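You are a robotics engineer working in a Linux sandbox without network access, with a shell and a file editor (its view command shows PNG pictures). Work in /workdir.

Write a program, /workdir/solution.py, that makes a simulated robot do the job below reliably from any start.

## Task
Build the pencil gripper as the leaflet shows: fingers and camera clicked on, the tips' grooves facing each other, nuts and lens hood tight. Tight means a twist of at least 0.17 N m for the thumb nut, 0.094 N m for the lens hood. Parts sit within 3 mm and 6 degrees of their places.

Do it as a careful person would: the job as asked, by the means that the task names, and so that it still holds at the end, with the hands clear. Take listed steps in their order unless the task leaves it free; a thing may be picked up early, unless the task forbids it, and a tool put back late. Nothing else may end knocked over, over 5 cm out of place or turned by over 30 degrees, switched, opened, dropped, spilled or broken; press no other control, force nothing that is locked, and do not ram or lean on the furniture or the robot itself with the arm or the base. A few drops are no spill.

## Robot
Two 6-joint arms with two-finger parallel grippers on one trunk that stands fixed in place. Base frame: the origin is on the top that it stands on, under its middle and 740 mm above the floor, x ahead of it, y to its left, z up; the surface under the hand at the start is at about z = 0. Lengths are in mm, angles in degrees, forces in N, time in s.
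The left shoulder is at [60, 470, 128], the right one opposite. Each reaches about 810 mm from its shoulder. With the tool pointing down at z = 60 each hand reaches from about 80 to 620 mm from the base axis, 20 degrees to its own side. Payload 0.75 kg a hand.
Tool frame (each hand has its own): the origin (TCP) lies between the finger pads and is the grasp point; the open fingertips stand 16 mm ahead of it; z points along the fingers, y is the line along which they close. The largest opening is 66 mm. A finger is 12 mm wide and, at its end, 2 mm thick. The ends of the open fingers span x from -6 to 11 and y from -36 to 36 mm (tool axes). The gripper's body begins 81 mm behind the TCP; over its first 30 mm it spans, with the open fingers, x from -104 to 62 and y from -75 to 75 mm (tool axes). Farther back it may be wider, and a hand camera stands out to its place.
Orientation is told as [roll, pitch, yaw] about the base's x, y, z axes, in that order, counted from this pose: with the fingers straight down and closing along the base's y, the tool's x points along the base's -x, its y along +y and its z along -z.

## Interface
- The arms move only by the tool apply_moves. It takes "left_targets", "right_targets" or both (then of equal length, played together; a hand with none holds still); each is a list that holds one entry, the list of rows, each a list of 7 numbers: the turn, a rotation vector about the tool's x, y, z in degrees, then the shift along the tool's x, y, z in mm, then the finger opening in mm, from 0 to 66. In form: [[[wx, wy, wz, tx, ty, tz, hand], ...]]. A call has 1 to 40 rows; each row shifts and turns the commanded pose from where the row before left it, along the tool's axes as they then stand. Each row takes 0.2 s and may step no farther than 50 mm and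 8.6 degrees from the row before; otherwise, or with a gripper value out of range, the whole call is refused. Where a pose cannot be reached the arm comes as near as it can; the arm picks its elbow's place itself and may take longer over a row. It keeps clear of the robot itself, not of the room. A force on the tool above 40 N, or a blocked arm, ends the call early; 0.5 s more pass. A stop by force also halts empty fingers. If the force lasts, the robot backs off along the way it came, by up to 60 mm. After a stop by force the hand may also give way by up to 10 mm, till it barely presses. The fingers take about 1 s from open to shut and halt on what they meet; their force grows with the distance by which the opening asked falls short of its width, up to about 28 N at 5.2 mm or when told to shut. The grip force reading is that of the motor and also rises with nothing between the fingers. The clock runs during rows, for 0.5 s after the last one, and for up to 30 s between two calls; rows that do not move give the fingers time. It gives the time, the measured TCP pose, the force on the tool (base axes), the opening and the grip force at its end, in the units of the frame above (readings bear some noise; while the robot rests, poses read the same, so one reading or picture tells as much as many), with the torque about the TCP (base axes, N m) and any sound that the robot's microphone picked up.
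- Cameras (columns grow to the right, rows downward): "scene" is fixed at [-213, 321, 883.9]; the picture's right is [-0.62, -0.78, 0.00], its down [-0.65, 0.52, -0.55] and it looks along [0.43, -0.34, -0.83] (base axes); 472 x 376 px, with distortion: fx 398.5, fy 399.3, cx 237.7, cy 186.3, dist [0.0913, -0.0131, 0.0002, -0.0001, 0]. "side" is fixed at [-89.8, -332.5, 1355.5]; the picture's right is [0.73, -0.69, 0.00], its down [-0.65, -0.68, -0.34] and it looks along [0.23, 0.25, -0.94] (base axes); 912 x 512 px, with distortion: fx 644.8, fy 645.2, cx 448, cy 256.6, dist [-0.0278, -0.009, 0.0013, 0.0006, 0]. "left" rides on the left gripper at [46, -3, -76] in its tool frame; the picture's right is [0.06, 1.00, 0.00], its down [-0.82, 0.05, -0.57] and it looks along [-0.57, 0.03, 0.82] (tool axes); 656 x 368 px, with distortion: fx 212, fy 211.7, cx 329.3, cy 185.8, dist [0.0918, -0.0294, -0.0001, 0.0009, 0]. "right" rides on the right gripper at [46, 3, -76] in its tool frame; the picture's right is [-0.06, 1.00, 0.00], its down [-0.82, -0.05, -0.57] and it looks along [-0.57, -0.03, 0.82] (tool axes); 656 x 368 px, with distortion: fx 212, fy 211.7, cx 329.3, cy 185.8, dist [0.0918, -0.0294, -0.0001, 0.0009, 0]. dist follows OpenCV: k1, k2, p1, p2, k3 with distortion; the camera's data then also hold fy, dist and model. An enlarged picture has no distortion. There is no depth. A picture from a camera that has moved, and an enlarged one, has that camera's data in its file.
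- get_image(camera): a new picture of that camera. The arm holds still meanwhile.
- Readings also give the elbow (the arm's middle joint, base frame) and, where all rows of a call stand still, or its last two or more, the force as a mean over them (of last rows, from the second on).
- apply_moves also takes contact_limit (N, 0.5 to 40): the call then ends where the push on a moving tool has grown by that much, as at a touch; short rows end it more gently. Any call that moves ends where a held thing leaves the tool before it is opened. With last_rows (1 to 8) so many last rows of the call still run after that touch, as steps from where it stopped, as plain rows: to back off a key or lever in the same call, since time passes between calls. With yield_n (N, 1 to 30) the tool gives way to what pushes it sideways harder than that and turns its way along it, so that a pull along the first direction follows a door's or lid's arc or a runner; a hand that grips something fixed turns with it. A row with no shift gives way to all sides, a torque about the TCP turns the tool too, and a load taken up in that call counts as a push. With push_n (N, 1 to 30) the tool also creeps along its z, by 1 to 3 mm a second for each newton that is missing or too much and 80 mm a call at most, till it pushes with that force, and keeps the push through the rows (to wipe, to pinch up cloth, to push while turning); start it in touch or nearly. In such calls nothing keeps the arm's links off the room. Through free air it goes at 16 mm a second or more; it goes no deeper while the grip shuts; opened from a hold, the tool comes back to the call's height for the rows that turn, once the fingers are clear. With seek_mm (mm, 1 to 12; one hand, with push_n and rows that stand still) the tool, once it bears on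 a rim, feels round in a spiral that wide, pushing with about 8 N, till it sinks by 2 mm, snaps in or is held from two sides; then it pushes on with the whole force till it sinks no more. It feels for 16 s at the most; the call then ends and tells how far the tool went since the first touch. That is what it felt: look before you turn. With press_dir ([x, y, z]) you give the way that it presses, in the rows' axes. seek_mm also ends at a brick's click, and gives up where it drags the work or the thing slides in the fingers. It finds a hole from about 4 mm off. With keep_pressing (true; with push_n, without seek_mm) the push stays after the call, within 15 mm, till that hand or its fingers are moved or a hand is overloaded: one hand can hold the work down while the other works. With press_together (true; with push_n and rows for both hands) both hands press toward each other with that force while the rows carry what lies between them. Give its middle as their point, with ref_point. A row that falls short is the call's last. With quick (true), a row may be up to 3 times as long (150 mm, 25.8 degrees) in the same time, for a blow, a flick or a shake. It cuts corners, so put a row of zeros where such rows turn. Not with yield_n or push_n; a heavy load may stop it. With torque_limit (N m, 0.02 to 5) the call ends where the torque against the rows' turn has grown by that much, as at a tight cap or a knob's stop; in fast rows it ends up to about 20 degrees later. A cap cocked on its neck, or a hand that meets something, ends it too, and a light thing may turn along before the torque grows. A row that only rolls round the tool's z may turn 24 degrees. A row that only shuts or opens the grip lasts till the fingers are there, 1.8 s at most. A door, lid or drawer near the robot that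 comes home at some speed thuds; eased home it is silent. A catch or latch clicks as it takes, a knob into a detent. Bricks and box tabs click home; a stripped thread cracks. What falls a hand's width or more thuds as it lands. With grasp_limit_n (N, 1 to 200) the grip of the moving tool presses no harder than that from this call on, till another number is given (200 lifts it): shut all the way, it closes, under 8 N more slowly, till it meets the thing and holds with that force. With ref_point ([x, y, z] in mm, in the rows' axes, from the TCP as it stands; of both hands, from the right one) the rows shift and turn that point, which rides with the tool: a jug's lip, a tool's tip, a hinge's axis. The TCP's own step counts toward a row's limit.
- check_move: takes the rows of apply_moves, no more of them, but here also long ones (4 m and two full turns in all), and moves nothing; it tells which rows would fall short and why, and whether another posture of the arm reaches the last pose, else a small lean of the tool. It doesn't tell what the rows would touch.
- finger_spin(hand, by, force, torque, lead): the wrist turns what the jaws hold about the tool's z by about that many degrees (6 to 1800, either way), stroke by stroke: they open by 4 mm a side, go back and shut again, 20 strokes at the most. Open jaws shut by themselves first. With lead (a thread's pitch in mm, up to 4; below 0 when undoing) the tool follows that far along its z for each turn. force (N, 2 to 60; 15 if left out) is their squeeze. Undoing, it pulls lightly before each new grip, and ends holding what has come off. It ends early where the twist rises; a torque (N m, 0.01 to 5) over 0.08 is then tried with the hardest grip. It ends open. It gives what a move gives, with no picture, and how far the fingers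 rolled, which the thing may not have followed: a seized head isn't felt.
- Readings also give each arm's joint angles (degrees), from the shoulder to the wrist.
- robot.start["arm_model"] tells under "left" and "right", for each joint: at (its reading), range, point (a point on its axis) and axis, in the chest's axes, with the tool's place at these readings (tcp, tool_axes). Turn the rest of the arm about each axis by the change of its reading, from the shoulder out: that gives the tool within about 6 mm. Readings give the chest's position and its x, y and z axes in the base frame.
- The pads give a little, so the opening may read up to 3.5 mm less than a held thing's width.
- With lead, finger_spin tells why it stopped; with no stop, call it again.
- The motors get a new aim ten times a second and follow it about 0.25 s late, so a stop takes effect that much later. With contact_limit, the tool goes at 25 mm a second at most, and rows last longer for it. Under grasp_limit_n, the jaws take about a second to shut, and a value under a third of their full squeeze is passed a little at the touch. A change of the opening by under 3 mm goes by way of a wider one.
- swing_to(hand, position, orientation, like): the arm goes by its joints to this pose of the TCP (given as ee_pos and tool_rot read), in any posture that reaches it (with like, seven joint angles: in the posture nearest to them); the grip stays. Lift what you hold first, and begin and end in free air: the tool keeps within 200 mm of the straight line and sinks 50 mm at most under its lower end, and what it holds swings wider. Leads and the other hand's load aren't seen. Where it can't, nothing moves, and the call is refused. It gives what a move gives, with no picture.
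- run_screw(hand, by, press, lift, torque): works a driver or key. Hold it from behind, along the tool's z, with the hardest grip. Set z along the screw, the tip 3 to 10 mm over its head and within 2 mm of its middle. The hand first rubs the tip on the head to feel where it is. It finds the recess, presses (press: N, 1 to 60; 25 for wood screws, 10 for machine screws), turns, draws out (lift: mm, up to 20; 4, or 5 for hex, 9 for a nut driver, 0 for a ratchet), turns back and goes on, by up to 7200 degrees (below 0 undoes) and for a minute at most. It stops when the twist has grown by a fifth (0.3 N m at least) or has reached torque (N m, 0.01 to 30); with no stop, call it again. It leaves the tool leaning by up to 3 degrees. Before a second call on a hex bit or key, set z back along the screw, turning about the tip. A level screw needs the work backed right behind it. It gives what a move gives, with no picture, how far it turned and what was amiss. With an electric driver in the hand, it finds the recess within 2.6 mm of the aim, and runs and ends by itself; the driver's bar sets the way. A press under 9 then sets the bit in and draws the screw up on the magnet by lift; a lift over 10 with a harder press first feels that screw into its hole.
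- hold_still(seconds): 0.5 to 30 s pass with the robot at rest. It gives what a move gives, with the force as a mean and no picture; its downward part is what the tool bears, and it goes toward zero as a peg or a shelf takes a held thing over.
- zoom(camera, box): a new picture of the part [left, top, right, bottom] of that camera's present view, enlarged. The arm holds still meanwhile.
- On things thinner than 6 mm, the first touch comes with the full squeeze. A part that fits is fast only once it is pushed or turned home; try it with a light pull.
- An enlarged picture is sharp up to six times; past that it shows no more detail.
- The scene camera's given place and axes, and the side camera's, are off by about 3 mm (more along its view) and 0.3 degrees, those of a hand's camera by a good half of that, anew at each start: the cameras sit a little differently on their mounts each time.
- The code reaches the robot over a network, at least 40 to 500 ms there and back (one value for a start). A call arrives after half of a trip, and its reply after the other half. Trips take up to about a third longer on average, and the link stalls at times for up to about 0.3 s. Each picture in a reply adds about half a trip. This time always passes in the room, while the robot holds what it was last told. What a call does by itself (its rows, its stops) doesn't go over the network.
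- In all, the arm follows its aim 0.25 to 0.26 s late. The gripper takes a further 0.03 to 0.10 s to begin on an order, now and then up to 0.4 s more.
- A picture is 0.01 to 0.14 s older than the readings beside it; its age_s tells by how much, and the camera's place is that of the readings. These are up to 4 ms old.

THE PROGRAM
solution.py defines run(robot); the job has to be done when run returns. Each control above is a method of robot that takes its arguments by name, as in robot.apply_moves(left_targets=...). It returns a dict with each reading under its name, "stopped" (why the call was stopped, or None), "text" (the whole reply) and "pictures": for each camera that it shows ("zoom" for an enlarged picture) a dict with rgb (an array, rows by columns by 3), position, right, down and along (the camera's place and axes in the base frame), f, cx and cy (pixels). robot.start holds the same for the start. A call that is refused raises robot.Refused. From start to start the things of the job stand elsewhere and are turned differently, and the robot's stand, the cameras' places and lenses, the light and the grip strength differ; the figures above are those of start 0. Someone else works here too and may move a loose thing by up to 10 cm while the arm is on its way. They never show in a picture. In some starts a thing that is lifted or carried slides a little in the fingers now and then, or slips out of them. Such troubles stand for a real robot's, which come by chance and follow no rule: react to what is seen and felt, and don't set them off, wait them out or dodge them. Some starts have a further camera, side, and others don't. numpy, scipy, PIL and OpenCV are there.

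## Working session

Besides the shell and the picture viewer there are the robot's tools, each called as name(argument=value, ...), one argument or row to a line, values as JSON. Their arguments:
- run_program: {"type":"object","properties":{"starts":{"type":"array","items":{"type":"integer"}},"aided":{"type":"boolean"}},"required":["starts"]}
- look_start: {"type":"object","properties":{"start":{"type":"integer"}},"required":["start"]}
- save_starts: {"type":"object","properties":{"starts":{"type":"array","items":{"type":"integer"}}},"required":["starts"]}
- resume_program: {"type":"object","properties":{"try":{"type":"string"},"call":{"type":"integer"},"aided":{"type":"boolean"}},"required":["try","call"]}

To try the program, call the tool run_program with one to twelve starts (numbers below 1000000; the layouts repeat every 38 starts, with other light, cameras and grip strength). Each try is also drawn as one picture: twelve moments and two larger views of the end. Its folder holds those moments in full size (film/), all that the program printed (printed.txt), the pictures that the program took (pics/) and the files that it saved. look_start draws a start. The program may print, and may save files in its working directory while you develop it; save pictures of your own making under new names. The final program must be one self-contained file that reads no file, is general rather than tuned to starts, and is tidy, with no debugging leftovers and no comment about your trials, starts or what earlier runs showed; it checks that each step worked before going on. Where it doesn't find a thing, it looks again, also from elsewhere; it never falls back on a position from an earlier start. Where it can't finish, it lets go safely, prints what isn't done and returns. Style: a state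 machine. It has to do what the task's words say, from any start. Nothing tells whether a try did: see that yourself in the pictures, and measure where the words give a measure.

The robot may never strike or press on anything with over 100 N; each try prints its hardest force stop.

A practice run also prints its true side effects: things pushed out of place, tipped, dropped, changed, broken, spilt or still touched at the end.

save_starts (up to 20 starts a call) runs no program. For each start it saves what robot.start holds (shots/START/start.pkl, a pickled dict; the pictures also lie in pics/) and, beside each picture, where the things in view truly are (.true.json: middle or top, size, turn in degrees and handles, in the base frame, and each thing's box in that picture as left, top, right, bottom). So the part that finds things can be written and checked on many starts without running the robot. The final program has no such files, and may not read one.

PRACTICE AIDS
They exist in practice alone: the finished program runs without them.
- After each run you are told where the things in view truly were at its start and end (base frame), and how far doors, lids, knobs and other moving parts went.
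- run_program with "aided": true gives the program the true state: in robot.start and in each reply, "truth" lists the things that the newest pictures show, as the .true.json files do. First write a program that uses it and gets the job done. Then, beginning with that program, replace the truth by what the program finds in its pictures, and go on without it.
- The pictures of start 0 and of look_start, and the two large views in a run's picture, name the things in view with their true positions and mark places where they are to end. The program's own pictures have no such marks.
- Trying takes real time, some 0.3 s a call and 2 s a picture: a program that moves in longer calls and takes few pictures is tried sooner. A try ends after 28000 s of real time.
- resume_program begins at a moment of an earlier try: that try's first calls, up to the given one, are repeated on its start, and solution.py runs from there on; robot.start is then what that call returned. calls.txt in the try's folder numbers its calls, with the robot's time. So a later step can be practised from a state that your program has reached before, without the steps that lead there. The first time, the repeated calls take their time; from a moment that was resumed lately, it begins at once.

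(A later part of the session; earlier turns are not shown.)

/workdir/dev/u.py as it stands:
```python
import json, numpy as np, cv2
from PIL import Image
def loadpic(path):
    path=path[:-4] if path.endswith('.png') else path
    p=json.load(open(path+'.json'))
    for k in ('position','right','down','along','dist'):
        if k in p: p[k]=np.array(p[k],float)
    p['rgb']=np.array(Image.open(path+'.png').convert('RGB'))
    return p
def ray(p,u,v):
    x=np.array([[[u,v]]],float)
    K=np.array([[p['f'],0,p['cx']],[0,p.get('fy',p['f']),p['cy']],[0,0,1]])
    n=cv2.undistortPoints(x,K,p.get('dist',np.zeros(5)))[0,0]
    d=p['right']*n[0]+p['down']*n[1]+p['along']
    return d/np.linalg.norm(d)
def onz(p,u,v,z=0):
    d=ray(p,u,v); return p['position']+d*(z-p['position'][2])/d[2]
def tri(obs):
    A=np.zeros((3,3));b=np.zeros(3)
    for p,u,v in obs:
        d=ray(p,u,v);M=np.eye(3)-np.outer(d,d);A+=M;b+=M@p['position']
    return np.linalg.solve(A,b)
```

```bash
cd /workdir/dev; cat p_plan.py; cat x_debug.py x_t2.py x_rec.py replay.py tfind.py build.py
```

```text
from p_find import *

# ---------------------------------------------------------------- planning

def lattice(low, high, step):
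    axes = [np.linspace(a, b, int(np.ceil((b - a) / step)) + 1) for a, b in zip(low, high)]
    return np.stack(np.meshgrid(*axes, indexing='ij'), -1).reshape(-1, len(axes))


def finger_points():
    levels = np.array([(-70, -22, 27, 4, 32), (-52, -26, 31, 4, 34), (-44, -23, 28.5, 4, 34), (-38, -20, 24, 4, 32),
                       (-30, -17.5, 17.5, 4, 23), (16, -1.5, 8.7, 0, 1.7)])
    points = []
    for z in np.r_[-70:-10:6, -10:17:2]:
        back, front, inner, outer = (np.interp(z, levels[:, 0], column) for column in levels.T[1:])
        points.append(lattice((back, inner, z), (front, outer, z), 5))
    return np.concatenate(points)


FINGER_POINTS = finger_points()
BODY_POINTS = np.concatenate([lattice(low, high, 7) for low, high in (
    ((-25, -77, -72), (25, 77, -72)), ((-110, -22, -94), (-25, 22, -94)), ((25, -22, -72), (62, 22, -72)),
    ((-115, -50, -135), (70, 50, -135)))])


def hand_points(opening):
    one = FINGER_POINTS + (0, opening / 2, 0)
    return np.concatenate([one, one * (1, -1, 1), BODY_POINTS])


class Terrain:
    """The height of what stands on each square millimetre of the table, grown sideways by several margins."""
    CORNER, SIZE, MARGINS = np.array([-200, -900]), np.array([1100, 1800]), (1, 4, 12)

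    def __init__(self, things):
        height = np.zeros(self.SIZE, np.float32)
        for thing in things:
            low, relief = self.relief(thing)
            first, last = np.clip([low - self.CORNER, low - self.CORNER + relief.shape], 0, self.SIZE)
            skip = first - (low - self.CORNER)
            patch = height[first[0]:last[0], first[1]:last[1]]
            np.maximum(patch, relief[skip[0]:skip[0] + patch.shape[0], skip[1]:skip[1] + patch.shape[1]], out=patch)
        self.maps = {m: cv2.dilate(height, cv2.getStructuringElement(cv2.MORPH_ELLIPSE, (2 * m + 1,) * 2)) for m in self.MARGINS}

    @staticmethod
    def relief(thing):
        T = thing.pose()
        if thing.relief is None or abs((T - thing.relief[0])[:3] * (60, 60, 60, 1)).max() > 0.5:
            shape, far = thing.shape().placed(T), 1e5
            low, high = np.floor(shape.corners().min(0)[:2]), np.ceil(shape.corners().max(0)[:2])
            above = pose((*low, far)) @ np.diag([1.0, -1, -1, 1])
            depth = shape.placed(inv(above)).cast(lattice((0, 0), high - low, 1) * (1, -1) / far)[0]
            thing.relief = T, low.astype(int), np.maximum(far - depth, 0).reshape((high - low).astype(int) + 1)
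        return thing.relief[1:]

    def clearance(self, points, margin):
        """How high the lowest of the points is above what lies within the margin of it."""
        cells = np.clip(np.round(points[:, :2]).astype(int) - self.CORNER, 0, self.SIZE - 1)
        return (points[:, 2] - self.maps[margin][cells[:, 0], cells[:, 1]]).min()


def comfortable(q):
    """Not at full stretch, nor with the upper arm leaning far back, where the room is unknown."""
    return q is not None and q[2] > 22 and q[1] > -14


def strain(arm, T):
    """How ill a pose suits an arm; infinite where it lies beyond it."""
    q = arm.joints_for(T)
    if not comfortable(q) or (q - JOINT_RANGE[0] < 4).any() or (JOINT_RANGE[1] - q < 3).any():
        return np.inf
    wrist = T[:3, 3] - HAND * T[:3, 2] - arm.shoulder[:3, 3]
    return max(0, norm(wrist) - 555) / 20 + max(0, 200 - norm(wrist[:2])) / 20 + 0.1 * (q[5] / 170) ** 2


def joints_near(arm, T):
    """Joints that bring the tool's point to T's, with the hand leaning to or from the shoulder as far as that takes."""
    out = (T[:3, 3] - arm.shoulder[:3, 3]) * (1, 1, 0)
    across = unit(np.cross(out, (0, 0, 1))) * (1 if norm(out) > 380 else -1)
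    for lean in range(0, 60, 2):
        q = arm.joints_for(pose(T[:3, 3], rot(across * lean * DEG) @ T[:3, :3]))
        if comfortable(q):
            return q
    return None


def raised(T, height):
    return pose((0, 0, height)) @ T


def upright_leg(arm, T, rise):
    """Joint angles along the way straight up from T, without T itself."""
    leg = [joints_near(arm, raised(T, dz)) for dz in np.linspace(0, rise, int(abs(rise) / 8) + 2)[1:]]
    if any(q is None for q in leg):
        raise Trouble('a pose is out of reach')
    return leg


def route(arm, goal, terrain, points):
    """Legs of joint angles that lead up, across and down to the joints of the goal, as low as is clear."""
    start = arm.joints
    first, last = arm.pose_at(start), arm.pose_at(goal)
    shares = np.linspace(0, 1, int(max(norm(first[:3, 3] - last[:3, 3]) / 15, abs(goal - start).max() / 6)) + 2)
    across = [arm.pose_at(start + t * (goal - start)) for t in shares]
    detours = sorted(((rise, pull) for rise in range(0, 300, 15) for pull in (0, 50, 100)), key=lambda each: each[0] + 0.7 * each[1])
    for rise, pull in detours:
        level = []
        for t, T in zip(shares, across):
            height = max(first[2, 3] + t * (last[2, 3] - first[2, 3]), min(first[2, 3], last[2, 3]) + rise)
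            inward = unit((arm.shoulder[:3, 3] - T[:3, 3]) * (1, 1, 0)) * pull * min(1, 4 * t, 4 - 4 * t)
            q = joints_near(arm, pose(inward + (0, 0, height - T[2, 3])) @ T)
            if q is None or terrain.clearance(carry(arm.pose_at(q), points), 12) < 10:
                break
            level.append(q)
        else:
            up, down = (upright_leg(arm, T, arm.pose_at(q)[2, 3] - T[2, 3]) for T, q in ((first, level[0]), (last, level[-1])))
            return [leg for leg in ([start, *up], level, [*down[::-1], goal]) if abs(leg[0] - leg[-1]).max() > 0.05]
    raise Trouble('no clear way was found')


def viewpoint(arm, spot, distance, terrain, yaws=(0,), lowest=0.0):
    """The cost and the tool's pose of the most upright view of the spot that the arm can take."""
    options, points = [], hand_points(WIDEST)
    for yaw in yaws:
        for lean, tilt in lattice((-42, -30), (42, 30), 6):
            T = at(yaw=yaw) @ pose(turn=rot((tilt * DEG, 0, 0))) @ DOWN @ pitched(lean)
            slant = np.arccos(-T[2, :3] @ SIGHT) / DEG
            options.append(((slant / 15) ** 2 + (tilt / 15) ** 2, pose(spot - carry(T, LENS + distance * SIGHT)) @ T))
    best = np.inf, None
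    for cost, T in sorted(options, key=lambda option: option[0]):
        if cost < best[0] and T[2, 3] >= lowest:
            cost += strain(arm, T)
            if cost < best[0] and terrain.clearance(carry(T, points), 12) > 25:
                best = cost, T
    return best


class Hold:
    """A way to hold a part: the tool's pose in the part's axes, the part's width there, and how ill it serves."""

    def __init__(self, tool, width, cost):
        self.tool, self.width, self.cost, self.straight = tool, width, cost, lean_of(tool) < 1

    def turned(self, turn):
        return Hold(turn @ self.tool, self.width, self.cost)


def holds(kind):
    for rank, (point, yaw, width) in enumerate(kind.grips):
        for flip in (0, 180) if kind.period == 360 else (0,):
            for pitch in (0, -8, 8, -16, 16, -24, 24, -32, 32):
                end = raised(at(*point, yaw + flip), 3.5 * abs(np.sin(pitch * DEG)))
                yield Hold(end @ DOWN @ pitched(pitch) @ pose((0 if kind.threaded and not pitch else -3, 0, -16)), width, abs(pitch) / 10 + 0.5 * rank)


class Stance:
    """A hand at a part: the turn of the part's symmetry that it uses, the fingers' opening, and how ill that serves."""

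    def __init__(self, cost=np.inf, turn=None, opening=None):
        self.cost, self.turn, self.opening = cost, turn, opening


def best_stance(arm, kind, T, hold, terrain, rise, gaps, sink=0.0):
    """The best way for the arm to have the hold on a part at T, and to rise from there.
    The finger ends may meet things over the last sink mm."""
    best = Stance()
    for turn in kind.turns():
        tool = T @ turn @ hold.tool
        cost = max(strain(arm, tool), strain(arm, raised(tool, rise)))
        for gap, margin, extra in gaps:
            opening = min(hold.width + 2 * gap, WIDEST)
            if cost + extra < best.cost and terrain.clearance(carry(tool, hand_points(opening)), margin) > 0.3 - sink:
                best = Stance(cost + extra, turn, opening)
    return best


PICKING = ((7, 12, 0), (5, 4, 0.4), (4, 1, 1.5), (2.5, 1, 3))
PLACING = ((4, 4, 0), (3, 1, 0.7), (1.5, 1, 2))
from p_job import *
# dev only: trace to trace.txt and overlays to ov/
import os,time,pickle
np.set_printoptions(precision=2,suppress=True,linewidth=200)
_T=open('trace.txt','w');_N=[0,0,0.];_T0=time.process_time()
def say(*a): print(f'[{_N[0]}]',*a,file=_T,flush=True)
def tw(t): return np.r_[t[:3],t[3:]/DEG].round(2)
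_call=Link.call
def call(self,name,**k):
    r=_call(self,name,**k);_N[0]+=1
    if name in('apply_moves','finger_spin','hold_still','swing_to'):
        s=k.get('hand') or ('left' if 'left_targets' in k else 'right');a=[x for x in self.arms if x.side==s][0]
        more=[l for l in r['text'].split('\n') if not l.startswith(('left','right','chest','t:','stops so far','chest'))]
        qc=solve_joints(a.sign,inv(a.shoulder)@a.command)
        say('    ',name[:5],s[0],len(k.get(s+'_targets',[[]])[0]),a.pose()[:3,3].round(1),'lag',None if qc is None else wrap(qc-a.joints).round(2),'F',a.force.round(1),'' if not any(t.parent is a.tool for t in _C[0].things) else 'h %.1f'%[t for t in _C[0].things if t.parent is a.tool][0].pose()[2,3],'Mz',r[s+'_wrist_torque'][2],'w',a.width,'g',r[s+'_grasp_force'],{x:v for x,v in k.items() if not x.endswith('targets') and name!='swing_to'} or '',*more)
    return r
Link.call=call
def draw(picture,shape,T,screen,name,T0=None):
    im=(255*(picture.rgb/255.)**.7).astype(np.uint8)
    for X,c in((T0,(255,0,255)),(T,(0,255,255))):
        if X is None: continue
        pts=outline(shape,X,picture,screen,3 if X is T else 7)[0]
        for u,v in picture.project(carry(X,pts)).round().astype(int):
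            if 0<=v<im.shape[0] and 0<=u<im.shape[1]: im[v,u]=c
    _N[1]+=1;cv2.imwrite(f'ov_{_N[0]:04d}_{_N[1]:03d}_{name.split()[-1]}.jpg',im[...,::-1],[1,92])
_fit=Eye.fit
def fit(self,picture,thing):
    t=time.process_time();T0=inv(self.frame.pose()@picture.turn)@thing.pose();f=_fit(self,picture,thing)
    say('  fit',self.name,thing.kind.name,'q %.2f n %d f %.0f'%(f.quality,f.count,picture.f),'moved',tw(twist_between(T0,f.T)),'%.1fs'%(time.process_time()-t))
    draw(picture,thing.shape(),f.T,self.screen(picture,[thing]),thing.kind.name,T0);return f
Eye.fit=fit
def calib(a): say('  calib',a.side,a.links.offsets.round(2),tw(twist_between(a.shoulder,a.stand.local)),tw(twist_between(a.mount,a.camera.local)),tw(twist_between(np.eye(4),a.tool.local)))
_C=[None];_ci=Cell.__init__
def ci(self,robot): _C[0]=self;_ci(self,robot)
Cell.__init__=ci
def traced(name):
    f=getattr(Job,name)
    def g(self,*a):
        e=self.errand
        say('==',name,len(self.mounted),'cpu %.0f'%time.process_time(),*a)
        if name=='grasp': say('   plan',e.arm.side,e.part.kind.name,e.part.pose()[:3,3],'cost %.1f'%e.cost,'lean %.0f'%lean_of(e.hold.tool),'w',e.hold.width,'open',e.take.opening,e.put.opening,'yaw %.0f'%yaw_of(e.grasp_pose()@DOWN),'relay' if e.spot is not None else '')
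        if name in('insert','press','release'): say('   part vs seat',tw(twist_between(self.seat(len(self.mounted))@e.turn,e.part.pose())),'in hand',tw(twist_between(inv(e.hold.tool),e.part.local)))
        r=f(self,*a)
        if name=='verify': say('   MOUNTED',e.part.kind.name,tw(twist_between(STEPS[len(self.mounted)-1].seat,e.part.local)),'base',self.base.pose()[:3,3],'%.2f'%yaw_of(self.base.pose()));calib(e.arm)
        return r
    setattr(Job,name,g)
for n in 'choose approach grasp carry set_down align insert wiggle press screw tighten release verify finish recover'.split(): traced(n)

KINDS={k.name:k for k in globals().copy().values() if isinstance(k,Kind)}
class P(pickle.Pickler):
    def persistent_id(s,o):
        if isinstance(o,Kind) and KINDS.get(o.name) is o: return o.name
        if o is _C[0].link.robot: return 'robot'
        if isinstance(o,type) and globals().get(o.__name__) is o: return 'class '+o.__name__
        if isinstance(o,Picture): return None
    def reducer_override(s,o):
        if type(o).__name__ in globals() and globals()[type(o).__name__] is type(o): return object.__new__,(type(o),),o.__dict__
        return NotImplemented
def load(f,robot):
    class U(pickle.Unpickler):
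        def persistent_load(s,i): return robot if i=='robot' else globals()[i[6:]] if i.startswith('class ') else KINDS[i]
    return U(open(f,'rb')).load()
_choose=Job.choose
def choose(self):
    for t in self.cell.things: t.relief=None
    self.cell.link.reply=None
    try: P(open(f'state_{_N[0]}.pkl','wb')).dump(self)
    except Exception as x: say('no state',x)
    return _choose(self)
Job.choose=choose
_LOG=open('joints.txt','w');_play=Arm.play
def play(self,commands,opening=None,rest=1,**k):
    q0=self.joints;r=_play(self,commands,opening,rest,**k)
    if len(commands): print(_N[0],self.sign,len(commands),rest,*np.r_[q0,commands[max(0,len(commands)-4)],commands[-1],self.joints,self.force].round(3),file=_LOG,flush=True)
    return r
Arm.play=play
def resume(robot,f):
    j=load(f,robot);_C[0]=j.cell;_N[0]=int(f.split('_')[-1][:-4]);j.survey=j.choose;j.run()
from x_debug import *
def watching(point,yaw,distance,lean=0,off=-0.2):
    T=at(yaw=yaw)@DOWN@pitched(lean);return pose(point-carry(T,np.array([46.6,0,-75.9])+unit(np.array([off,0,1]))*distance))@T
LAY=[(MOTOR,488,218,-159),(BOARD,349,167,-83),(RING,151,64,135),(SHELL,91,262,-96),(GUIDE,217,238,-84),(PINION,288,73,64),(COVER,320,274,-117),(BEARING,177,-109,0),(JAW,255,-281,113),(JAW,247,-176,-59),(TIP,129,-355,74),(TIP,193,-179,-21),(POST,168,-257,127),(NUT,371,85,0),(NUT,329,-391,0),(FINGER,232,-352,-75),(FINGER,390.5,-350.5,-168),(CAMERA,145.5,-37,17),(HOOD,395.2,-29.9,0)]
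def setup(self):
    c=self.cell
    self.base=c.add(BASE,at(270,-50,0,-90),spread([3,3,.05],[.02,.02,.5]))
    for k,x,y,yaw in LAY:
        T=at(x,y,-k.rest.low[2] if k.rest else 0,yaw)@at(*-k.centre[:2]);c.add(k,T,on_table(2,2),k.rest is not None)
    c.add(Kind('leaflet',solid([ring(rect(150,420),0),ring(rect(2,420,74),265)],'white'),360),at(561,-70,0,4),on_table(1,1))
    c.add(Kind('pole',solid(prism(disc(90),0,400),'black'),360),at(0,0,0),on_table(1,1))
def survey(self):
    c=self.cell;setup(self)
    for a in c.arms: a.eye.see_fingers(a.eye.take([200,95,456,239]))
    for a in c.arms: self.park(a)
    for a in c.arms:
        for yaw,d in((0,240),(90*a.sign,200)):
            self.travel(a,watching(carry(self.base.pose(),[0,0,40]),yaw,d));a.eye.look(self.base,20);calib(a)
        self.park(a)
    return self.choose
Job.survey=survey
from x_debug import *
REC=[]
_c2=Link.call
def call(self,name,**k):
    r=_c2(self,name,**k);REC.append((name,k,r));return r
Link.call=call
def survey(self):
    c=self.cell
    c.add(Kind('pole',solid(prism(disc(110),0,900),'black'),360),at(0,0,0),on_table(1,1))
    for a in c.arms: a.eye.see_fingers(a.eye.take([200,95,456,239]))
    for a in c.arms:
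        self.travel(a,raised(a.pose(),290-a.pose()[2,3]));self.park(a)
    for a in c.arms:
        for x in (540,420,300,180,60):
            cost,T=viewpoint(a,np.array([x,-230*a.sign,0]),380,self.terrain(),lowest=275)
            say('view',a.side,x,cost,T[:3,3],T[:3,2])
            self.travel(a,T);p=a.eye.panorama();cv2.imwrite(f'pan_{a.side}_{x}.jpg',p.rgb[...,::-1])
        self.park(a)
    if hasattr(c.link.robot,'check_move'):
        try: say(c.link.robot.check_move(right_targets=[[[0,0,0,200,100,230,66],[0,0,0,60,0,0,66]]]))
        except Exception as e: say(e)
    pickle.dump((c.link.robot.start,REC),open('rec.pkl','wb'))
Job.survey=survey
# offline replay of recorded surveys
import pickle,glob,sys,time
from p_job import *
np.set_printoptions(precision=2,suppress=True,linewidth=200)
KINDS={k.name:k for k in list(globals().values()) if isinstance(k,Kind)}
KINDS.update({'gripper motor':MOTOR,'wrist camera':CAMERA})
class Robot:
    class Refused(Exception): pass
    def __init__(s,start): s.start=start
    def zoom(s,**k): return s.queue.pop(0)
def recs(): return sorted(glob.glob('/workdir/runs/*/rec.pkl'),key=lambda f:int(f.split('start')[1].split('/')[0]))
def truths(start,REC):
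    T={}
    for r in [start]+[x[2] for x in REC]:
        for t in r.get('truth',[]): T[(t['name'],tuple(t['centre']))]=t
    return list(T.values())
def true_pose(t):
    k=KINDS[t['name']];return at(*t['centre'][:2],-k.rest.low[2] if k.rest else 0,t['yaw'])@at(*-k.centre[:2])
def panoramas(f,order=None):
    start,REC=pickle.load(open(f,'rb'));R=Robot(start);job=Job(R);c=job.cell;job.truth=truths(start,REC)
    for a,x in zip(c.arms,REC[:2]): R.queue=[x[2]];a.eye.see_fingers(a.eye.take([0,0,1,1]))
    i=2;L=[]
    while i<len(REC):
        name,k,r=REC[i]
        if name=='zoom': L.append((k['camera'],last,[x[2] for x in REC[i:i+3]]));i+=3
        else: last=r;i+=1
    for n in order or range(len(L)):
        side,last,q=L[n]
        for a in c.arms: a.update(last)
        R.queue=list(q);a=c.arms[side=='right']
        yield job,n,a,a.eye.panorama()
def overlay(p,eye,things,im=None,col=(0,255,255)):
    im=(255*(p.rgb/255.)**.7).astype(np.uint8) if im is None else im
    for t in things:
        X=inv(eye.frame.pose()@p.turn)@t.pose();pts=outline(t.shape(),X,p,None,2)[0]
        for u,v in p.project(carry(X,pts)).round().astype(int):
            if 0<=v<im.shape[0] and 0<=u<im.shape[1]: im[v,u]=col
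    return im
from replay import *
import p_find
ALL=[BASE]+list(dict.fromkeys(s.kind for s in STEPS))
sel=[int(x) for x in sys.argv[1:] if x.isdigit()]
_r=Eye.rate
def rate(s,p,sh,fit,sc):
    x=_r(s,p,sh,fit,sc);fit.parts=np.array(s.parts);return x
Eye.rate=rate
_a=Eye.accept
def accept(s,p,t,fit,*a):
    if hasattr(fit,'parts'): t.log=getattr(t,'log',[])+[fit.parts]
    _a(s,p,t,fit,*a)
Eye.accept=accept
for f in recs():
    S=int(f.split('start')[1].split('/')[0])
    if sel and S not in sel: continue
    t0=time.process_time();ims=[]
    for job,n,a,p in panoramas(f,[2,1,3,0,4,7,6,8,5,9]):
        c=job.cell;scan(a.eye,p,[k for k in ALL if k is not BASE or not any(t.kind is BASE for t in c.things)]);ims.append((n,overlay(p,a.eye,c.things)))
    cv2.imwrite(f'/tmp/f_{S}.jpg',np.vstack([np.hstack([dict(ims)[i+5],dict(ims)[i]]) for i in range(4,-1,-1)])[...,::-1])
    out=[];left=list(c.things);worst=1;errs=[]
    for t in job.truth:
        k=KINDS[t['name']];T=true_pose(t);m=[x for x in left if x.kind is k and norm(x.pose()[:3,3]-T[:3,3])<25]
        if not m: out.append(f"MISSED {k.name} {t['centre']}");continue
        left.remove(m[0]);worst=min(worst,m[0].score);errs.append(norm(m[0].pose()[:3,3]-T[:3,3]))
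        dy=wrap(yaw_of(m[0].pose())-t['yaw'],k.period) if k.period else 0
        if abs(dy)>6: out.append(f'YAW {k.name} {dy:.0f}')
    for k in (BASE,FINGER,CAMERA,HOOD):
        m=sorted([x for x in left if x.kind is k],key=lambda x:-x.score)
        if not m: out.append('MISSED '+k.name);continue
        left.remove(m[0]);out.append(f'{k.name.split()[-1]} {m[0].score:.2f}'+(f' {m[0].pose()[:2,3].round()} {yaw_of(m[0].pose()):.1f}' if k is BASE else ''))
    out+=[f'EXTRA {x.kind.name} {x.pose()[:2,3].round()} {x.score:.2f} {x.log[0]}' for x in left]
    print(S,'%.0fs worst %.2f err %.1f'%(time.process_time()-t0,worst,max(errs)),'; '.join(out),flush=True)
# build.py [extra dev files...]: concatenates the parts into ../solution.py
import sys,re,os
parts=[p for p in 'p_geom p_frames p_arm p_parts p_sight p_find p_plan p_job'.split() if os.path.exists(f'/workdir/dev/{p}.py')]
out=''
for p in parts+sys.argv[1:]:
    s=open(f'/workdir/dev/{p}.py').read();s=re.sub(r'^from [px]_\w+ import \*\n+','',s,flags=re.M)
    out+=s.rstrip('\n')+'\n\n\n'
open('/workdir/solution.py','w').write(out.rstrip('\n')+'\n')
compile(out,'solution.py','exec');print(out.count('\n'),'lines')
```

```bash
cd /workdir/dev; cat p_job.py
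```

```text
from p_plan import *

# ---------------------------------------------------------------- the job

class Errand:
    """An arm takes a part and brings it to its seat, or to a spot on the table where it can be taken better."""

    def __init__(self, arm, part, hold, take, put, spot=None):
        self.arm, self.part, self.take, self.put, self.spot = arm, part, take, put, spot
        self.hold, self.turn = hold.turned(take.turn), put.turn @ inv(take.turn)
        self.cost = hold.cost + take.cost + put.cost

    def grasp_pose(self):
        return self.part.pose() @ self.hold.tool


class Job:
    """The state machine. Each state is a method that returns the next one."""

    def __init__(self, robot):
        self.cell = Cell(robot)
        self.base, self.mounted, self.errand = None, [], None

    def run(self):
        state = self.survey
        while state is not None:
            try:
                state = state()
            except Trouble as trouble:
                state = self.recover(trouble)

    # ---- helpers

    @property
    def step(self):
        return STEPS[len(self.mounted)]

    def loose(self, kind):
        return [thing for thing in self.cell.things if thing.kind is kind and thing.parent is None]

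    def terrain(self, without=None):
        return Terrain([thing for thing in self.cell.things if thing is not without and not thing.held])

    def seat(self, index):
        """Where the part of that step belongs, going by how the parts that take it have come to sit."""
        step = STEPS[index]
        seat = step.seat
        if step.on is not None:
            mouth = at(*step.lead[:2], step.entry - seat[2, 3])
            found = self.mounted[step.on].local @ inv(STEPS[step.on].seat) @ seat @ mouth
            seat = at(*found[:2, 3], step.entry, yaw_of(seat if step.kind is PINION else found)) @ inv(mouth)
        if step.kind is JAW:
            pinion = self.mounted[5].local
            seat = seat @ at(x=(inv(seat) @ pinion)[0, 3] - PITCH_RADIUS * wrap(yaw_of(pinion), 30) * DEG)
        return self.base.pose() @ seat

    def travel(self, arm, T, opening=None):
        """Takes the hand and what it holds through free air to the pose, or as near as the arm's length allows."""
        if arm.unsure:
            arm.resync()
        goal = joints_near(arm, T)
        if goal is None:
            raise Trouble('a pose is out of reach')
        points = [hand_points(arm.width), hand_points(arm.width if opening is None else opening)]
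        points += [carry(thing.local, lattice(thing.kind.low, thing.kind.high, 12)) for thing in self.cell.things if thing.parent is arm.tool]
        legs = route(arm, goal, self.terrain(), np.concatenate(points))
        if not (arm.glide(legs, 28, opening=opening, rest=2) if legs else arm.play([], opening, rest=3)):
            raise Trouble('a move was stopped')

    def park(self, arm):
        home = at(380, -440 * arm.sign, 285) @ DOWN
        if norm(arm.pose()[:3, 3] - home[:3, 3]) > 30:
            self.travel(arm, home)

    # ---- choosing

    def plan(self, parts, arms):
        """The best errand that brings one of the parts to its seat, or else nearer to it."""
        step, seat = self.step, self.seat(len(self.mounted))
        kind, rise = step.kind, step.entry + 6 - step.seat[2, 3]
        best, takes, puts = None, [], []
        terrain = self.terrain()
        for arm in self.cell.arms:
            for index, hold in enumerate(holds(kind)):
                if hold.straight or not kind.threaded:
                    puts.append((arm, index, hold, best_stance(arm, kind, seat, hold, terrain, rise, PLACING, 3 * (kind is BEARING))))
        for part in parts:
            terrain = self.terrain(part)
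            for arm in arms:
                for index, hold in enumerate(holds(kind)):
                    takes.append((part, arm, index, hold, best_stance(arm, kind, part.pose(), hold, terrain, 20, PICKING)))
        direct = [Errand(arm, part, hold, take, put) for part, arm, index, hold, take in takes for other, same, _, put in puts
                  if other is arm and same == index and take.cost + put.cost < np.inf]
        best = min(direct, key=lambda errand: errand.cost, default=None)
        if (best is None or best.cost > RELAY_COST + 2) and kind is not BOARD:
            relay = self.plan_relay(takes, puts)
            if relay is not None and (best is None or relay.cost + RELAY_COST < best.cost):
                best = relay
        if best is None:
            raise Trouble(f'no way was found to take the {kind.name} to its seat')
        return best

    def plan_relay(self, takes, puts):
        takes = sorted((each for each in takes if each[-1].cost < np.inf), key=lambda each: each[3].cost + each[4].cost)[:3]
        puts = sorted((each for each in puts if each[-1].cost < np.inf), key=lambda each: each[2].cost + each[3].cost)[:3]
        kind, best, terrain = self.step.kind, None, self.terrain()
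        footprint = lattice(kind.low - (8, 8, 0), (*kind.high[:2] + 8, 0), 12)
        places = sorted(lattice((90, -200), (400, 200), 25), key=lambda place: norm((place - (170, 0)) * (0.5, 1)))
        for x, y in places:
            for yaw in range(0, kind.period or 1, 30):
                spot = at(x, y, 0, yaw)
                if terrain.clearance(carry(spot, footprint), 12) < 0:
                    continue
                onward = min([hold.cost + put.cost + best_stance(arm, kind, spot, hold, terrain, 20, PICKING).cost
                              for arm, _, hold, put in puts], default=np.inf)
                if onward >= (np.inf if best is None else best.cost):
                    continue
                for part, arm, _, hold, take in takes:
                    put = best_stance(arm, kind, spot, hold, terrain, 20, PICKING)
                    if put.cost < np.inf and (best is None or hold.cost + take.cost + put.cost + onward < best.cost):
                        best = Errand(arm, part, hold, take, put, spot)
                        best.cost += onward
            if best is not None and best.cost < takes[0][3].cost + takes[0][4].cost + puts[0][2].cost + puts[0][3].cost + 0.7:
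                break
        return best

    # ---- states

    def choose(self):
        if len(self.mounted) == len(STEPS):
            return self.finish
        self.errand = self.plan(self.loose(self.step.kind), self.cell.arms)
        return self.approach

    def approach(self):
        arm, part = self.errand.arm, self.errand.part
        for other in self.cell.arms:
            if other is not arm:
                self.park(other)
        for _ in range(2):
            aim = self.errand.grasp_pose()
            self.travel(arm, raised(aim, 45), WIDEST)
            if not arm.eye.look(part, 8):
                raise Trouble(f'the {part.kind.name} is not where it was')
            self.errand = self.plan([part], [arm])
            change = twist_between(aim, self.errand.grasp_pose())
            if norm(change[:3]) < 12 and norm(change[3:]) < 20 * DEG:
                return self.grasp
        self.travel(arm, raised(self.errand.grasp_pose(), 45))
        return self.grasp

    def grasp(self):
        errand = self.errand
        arm, part, tool = errand.arm, errand.part, errand.grasp_pose()
        down = upright_leg(arm, raised(tool, 3), 37)[::-1] + [joints_near(arm, raised(tool, 3))]
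        arm.glide([[arm.joints, down[0]]], 8, opening=errand.take.opening, rest=3)
        arm.glide([down], 8)
        arm.settle(tool, carry(tool, (0, 0, 16)), (1.0, 1.0, 1.2, 2, 2, 2), tries=6)
        arm.grip(0)
        if not errand.hold.width - 4.5 < arm.width < errand.hold.width + 1.5:
            arm.grip(errand.take.opening)
            raise Trouble(f'the grip on the {part.kind.name} is not as wide as it should be')
        self.cell.take_up(part, arm, errand.hold.tool)
        if not arm.glide([[arm.joints] + upright_leg(arm, arm.pose(), 22)], 8):
            raise Trouble('the lift was stopped')
        return self.carry

    def target(self, height):
        """The tool's pose that has the part over its place with its origin at this height."""
        errand = self.errand
        place = (self.seat(len(self.mounted)) if errand.spot is None else errand.spot) @ errand.turn
        return raised(place, height - place[2, 3]) @ inv(errand.part.local)

    def height(self):
        return carry(self.errand.part.pose(), self.step.lead)[2]

    def sight(self, margin):
        """Looks at the held part and at what takes it."""
        arm, part = self.errand.arm, self.errand.part
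        picture = arm.eye.aim(carry(part.pose(), part.kind.shape.corners()), margin)
        part.loosen(in_hand(part, 0.2, 0.5))
        if not arm.eye.see(picture, part):
            part.loosen(in_hand(part, 4.0, 10.0))
            if not arm.eye.see(picture, part):
                raise Trouble(f'the {part.kind.name} is not seen in the hand')
        if self.errand.spot is None:
            plates = [thing for thing in self.mounted if thing.kind in (RING, SHELL, GUIDE, COVER)]
            for thing in dict.fromkeys([self.base] + plates[-1:] + ([] if self.step.on is None else [self.mounted[self.step.on]])):
                arm.eye.see(picture, thing, 0.5)

    def carry(self):
        errand = self.errand
        if errand.spot is not None:
            self.travel(errand.arm, self.target(20))
            self.sight(8)
            return self.set_down
        self.travel(errand.arm, self.target(self.step.entry + 14))
        self.sight(45)
        return self.align

    def set_down(self):
        errand = self.errand
        arm = errand.arm
        arm.move(self.target(3), 6)
        arm.move(self.target(-2), 3, rest=3, free=False)
        arm.grip(errand.put.opening)
        where = errand.part.pose()
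        self.cell.put_down(errand.part, None, at(*where[:2, 3], 0, yaw_of(where)), on_table(1.5, 3))
        self.withdraw(arm)
        return self.choose

    def withdraw(self, arm):
        if not arm.glide([[arm.joints] + upright_leg(arm, arm.pose(), 45)], 8):
            raise Trouble('the way up was stopped')

    def align(self):
        arm, step = self.errand.arm, self.step
        tolerance = (step.play, step.play, 2.5, 1.0, 1.0, 0.45 if step.kind.radius > 30 else 1.0)
        arm.move(self.target(step.entry + 6), 5)
        for attempt in range(4):
            goal = self.target(step.entry - 0.5)
            if not arm.settle(goal, carry(goal @ self.errand.part.local, step.lead), tolerance, 5.5) and attempt:
                break
            self.sight(12)
        return self.insert

    def insert(self):
        arm, step = self.errand.arm, self.step
        floor = step.seat[2, 3] + {NUT: 6, BEARING: 3.5, HOOD: 4}.get(step.kind, 0)
        arm.dip(self.height() - step.entry + 3)
        if self.height() > step.entry - 1:
            arm.dip(3)
        stalls = 0
        while stalls < 3:
            before = self.height()
            arm.move(self.target(max(before - 8, floor - 4)), 4, rest=3, free=False)
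            if self.height() < floor + 1.5 and arm.force[2] > 8:
                break
            if before - self.height() < 0.4:
                stalls += 1
                self.wiggle(1.0 + stalls)
        return self.press

    def wiggle(self, radius):
        """Circles the command while the part bears lightly on what stops it."""
        arm, centre = self.errand.arm, self.target(self.height() - 3)
        angles = np.linspace(0, 4 * np.pi, 17)
        path = [arm.joints_for(pose(radius * np.sin(t / 4) * np.array([np.cos(t), np.sin(t), 0])) @ centre) for t in angles]
        arm.follow([q for q in path if q is not None], rest=3, free=False)

    def press(self):
        arm = self.errand.arm
        for depth in (7, 11, 15, 19) if len(self.mounted) > 11 and not self.step.kind.threaded else (6,):
            arm.move(self.target(self.height() - depth), 4, rest=3, free=False)
            if arm.force[2] > 27:
                break
        return self.screw if self.step.kind.threaded else self.release

    def roll_range(self):
        """From where to where the last joint may turn with the open fingers clear, in the sense that tightens."""
        arm, terrain, tool = self.errand.arm, self.terrain(), self.target(self.step.seat[2, 3])
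        here, points = arm.joints_for(tool)[5], hand_points(self.errand.hold.width + 8)
        for margin in (4, 1):
            ends = []
            for way in (-arm.sign, arm.sign):
                angle = here
                while abs(angle + 5 * way) < 160 and terrain.clearance(carry(tool @ at(yaw=arm.sign * (angle + 5 * way - here)), points), margin) > -1:
                    angle += 5 * way
                ends.append(angle)
            if abs(ends[1] - ends[0]) >= 45:
                break
        return ends

    def screw(self):
        """Runs the part down its thread, stroke by stroke, till the twist rises."""
        arm, step = self.errand.arm, self.step
        first, last = self.strokes = self.roll_range()
        arm.grip(0)
        arm.roll(last, 10, torque_limit=0.08)
        arm.grip(self.errand.hold.width + 8)
        arm.move(self.target(step.seat[2, 3] + 1), 4, rest=2, free=False) if False else arm.dip(self.height() - step.seat[2, 3] - 1)
        arm.grip(self.errand.hold.width + 8)
        for _ in range(int(12 * 360 / abs(last - first)) + 1):
            self.regrip(first)
            if not arm.roll(last, 10, torque_limit=0.08):
                return self.tighten
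        raise Trouble(f'the {step.kind.name} does not come tight')

    def regrip(self, angle):
        arm, width = self.errand.arm, self.errand.hold.width
        arm.play([], width + 8, rest=3)
        arm.roll(angle, 22)
        arm.play([], 0, rest=3)
        if arm.width < width - 4.5:
            raise Trouble(f'the fingers missed the {self.step.kind.name}')

    def tighten(self):
        """Turns on in small steps till the twist is well over what is asked, or as high as the fingers can give."""
        arm, (first, last) = self.errand.arm, self.strokes
        aim, twists = 1.45 * self.step.kind.tight + WRIST_FRICTION, [0.0]
        self.regrip(first)
        for angle in np.linspace(first, first + arm.sign * min(80, abs(last - first)), 25)[1:]:
            arm.roll(angle, 4)
            twists.append(arm.twist)
            if np.mean(twists[-2:]) > aim:
                break
        self.twists = twists
        return self.release

    def release(self):
        errand = self.errand
        arm, part = errand.arm, errand.part
        arm.grip(errand.put.opening)
        seat = inv(self.base.pose()) @ self.seat(len(self.mounted))
        self.cell.put_down(part, self.base, seat, spread([0.7, 0.7, 2.0], [1.0, 1.0, 1.5]))
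        self.mounted.append(part)
        self.withdraw(arm)
        return self.verify

    def verify(self):
        arm, part = self.errand.arm, self.errand.part
        self.travel(arm, arm.pose(), WIDEST)
        picture = arm.eye.aim(carry(part.pose(), part.kind.shape.corners()), 20)
        arm.eye.see(picture, self.base, 0.5)
        arm.eye.see(picture, part)
        return self.choose

    def finish(self):
        for arm in self.cell.arms:
            self.park(arm)

    def recover(self, trouble):
        print('not done:', trouble)


PITCH_RADIUS, RELAY_COST, WRIST_FRICTION = 12.0, 2.0, 0.05


def run(robot):
    Job(robot).run()
```

```bash
cd /workdir/dev; cat top.py; ls /workdir/shots/1 /workdir/shots/1/pics; ls /workdir/runs | tail -30
```

```text
from u import *
from lib0 import project
import sys
def top(s,cam='side',sc=0.5):
    p=loadpic(f'../shots/{s}/pics/000_{cam}')
    xs=np.arange(760,-100,-1/sc);ys=np.arange(700,-700,-1/sc)
    X=np.stack([*np.meshgrid(xs,ys,indexing='ij'),np.zeros((len(xs),len(ys)))],-1)
    uv=project(p,X).astype(np.float32)
    im=cv2.remap(p['rgb'],uv[...,0],uv[...,1],cv2.INTER_CUBIC)
    im=(255*(im/255.)**.7).astype(np.uint8)
    for y in (470,-470): cv2.circle(im,(int((700-y)*sc),int((760-60)*sc)),int(560*sc),(0,255,255),1)
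    cv2.putText(im,str(s),(5,25),0,.8,(255,255,0),2)
    return im
ss=list(map(int,sys.argv[1:]))
ims=[top(s,sc=0.45) for s in ss]
Image.fromarray(np.vstack([np.hstack(ims[i:i+3]) for i in range(0,len(ims),3)])).save('/tmp/v.png')
/workdir/shots/1:
pics
start.pkl

/workdir/shots/1/pics:
000_left.json
000_left.png
000_left.true.json
000_right.json
000_right.png
000_right.true.json
000_scene.json
000_scene.png
000_scene.true.json
000_side.json
000_side.png
000_side.true.json
005_start0
006_start0
007_start0
008_start1
009_start0
010_start0
011_start0
011_start2
012_start0
013_start0
014_start0
015_start0
016_start0
016_start38
017_start0
017_start76
018_start76
019_start76
020_start76
021_start76
022_start1
022_start10
022_start2
022_start3
022_start4
022_start5
022_start6
022_start7
022_start8
022_start9
```

```bash
cd /workdir/dev; for s in $(seq 0 39); do [ -f ../shots/$s/pics/000_side.png ] && echo -n "$s "; done; echo; python top.py 1 3 4 6 7 8 10 11 12 2>&1 | tail -3
```

```text
0 1 2 3 4 5 6 7 8 9 10 11 12 13 14 15 16 17 18 19 20 21 22 23 24 25 26 27 28 29 30 31 32 33 34 35 36 37 38 39 
```

View /tmp/v.png

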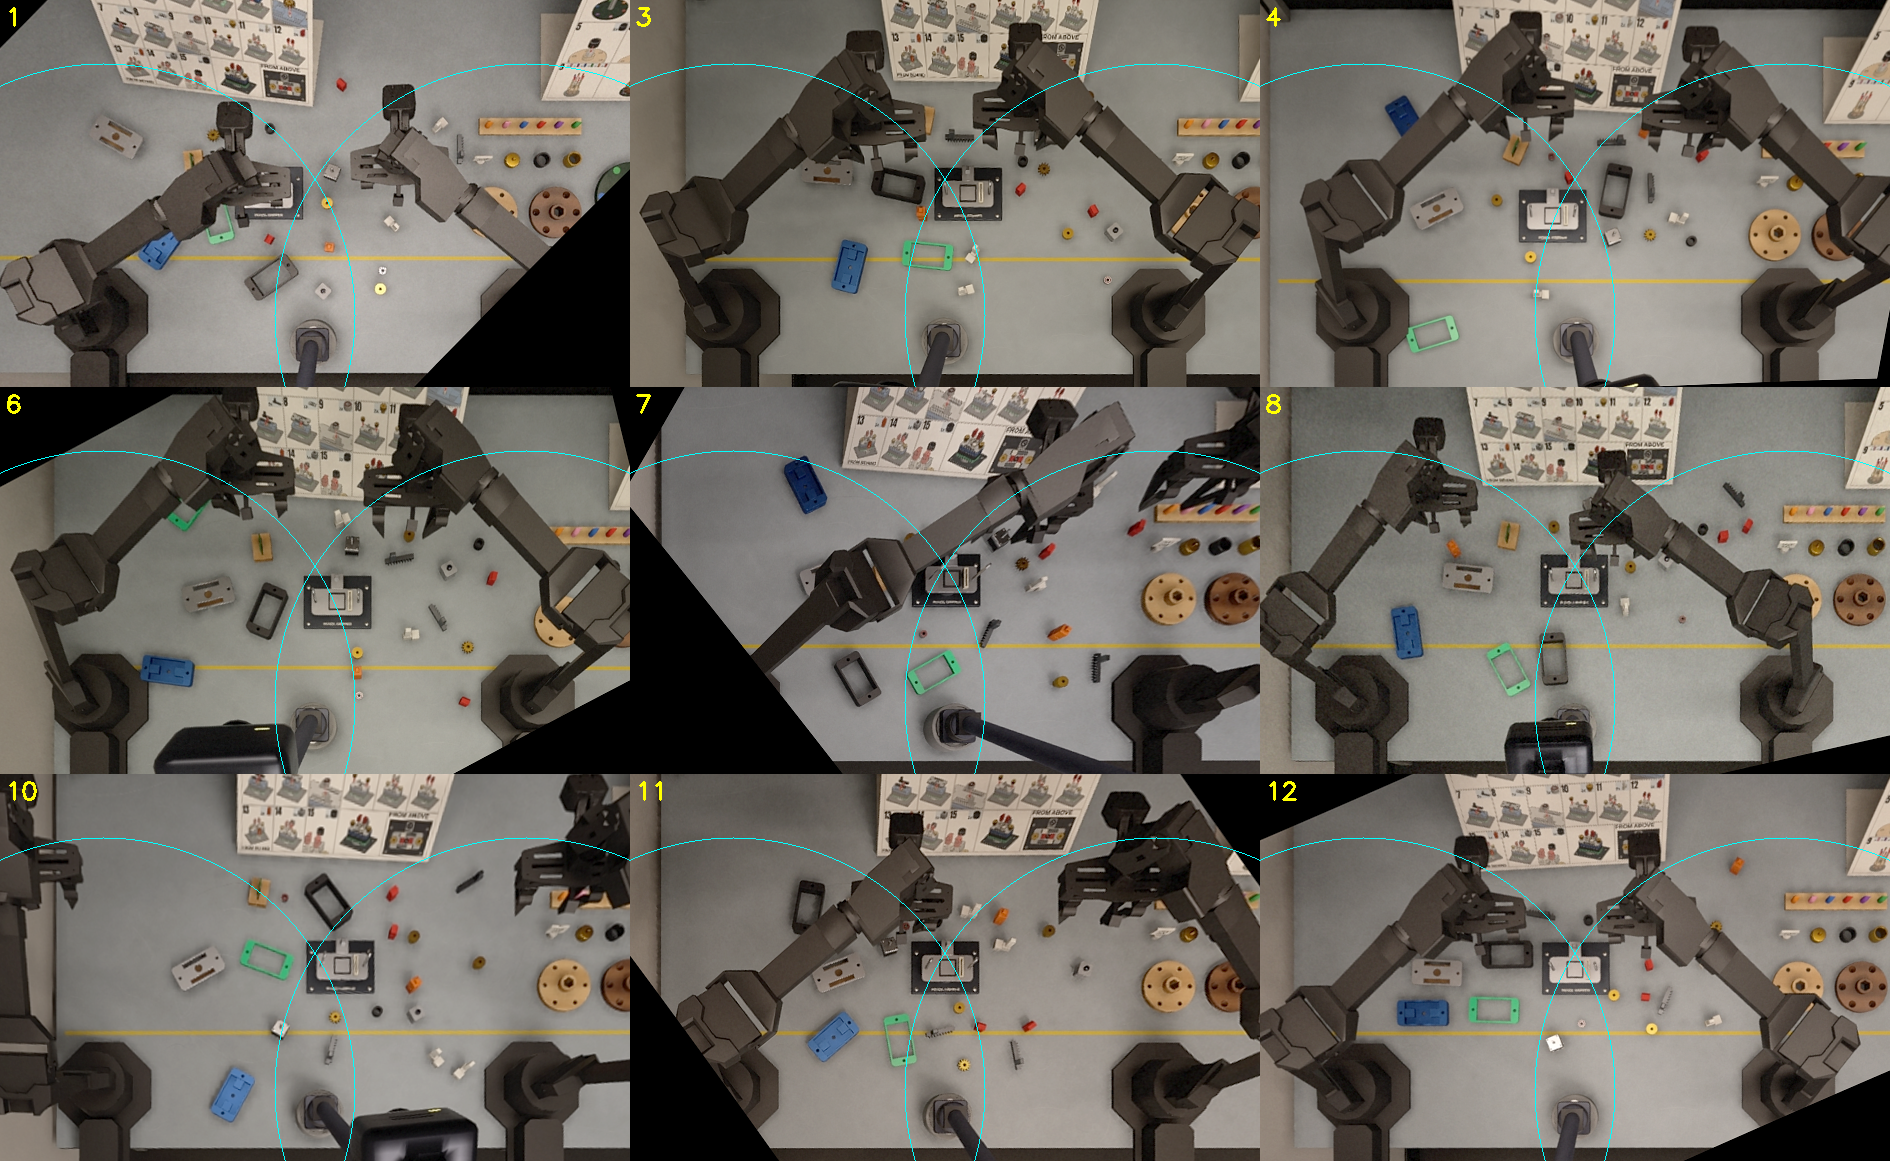

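```bash
cd /workdir/dev; python - <<'E'
import cv2,numpy as np
rows=[]
for s in (2,5,7,9):
    for x in (540,420):
        rows.append(np.hstack([cv2.imread(f'../runs/022_start{s}/pan_{a}_{x}.jpg') for a in ('right','left')]))
im=np.vstack(rows);im=cv2.resize(im,None,fx=.62,fy=.62,interpolation=cv2.INTER_AREA)
cv2.imwrite('/tmp/v.png',im)
E
```

```text
(no output)
```

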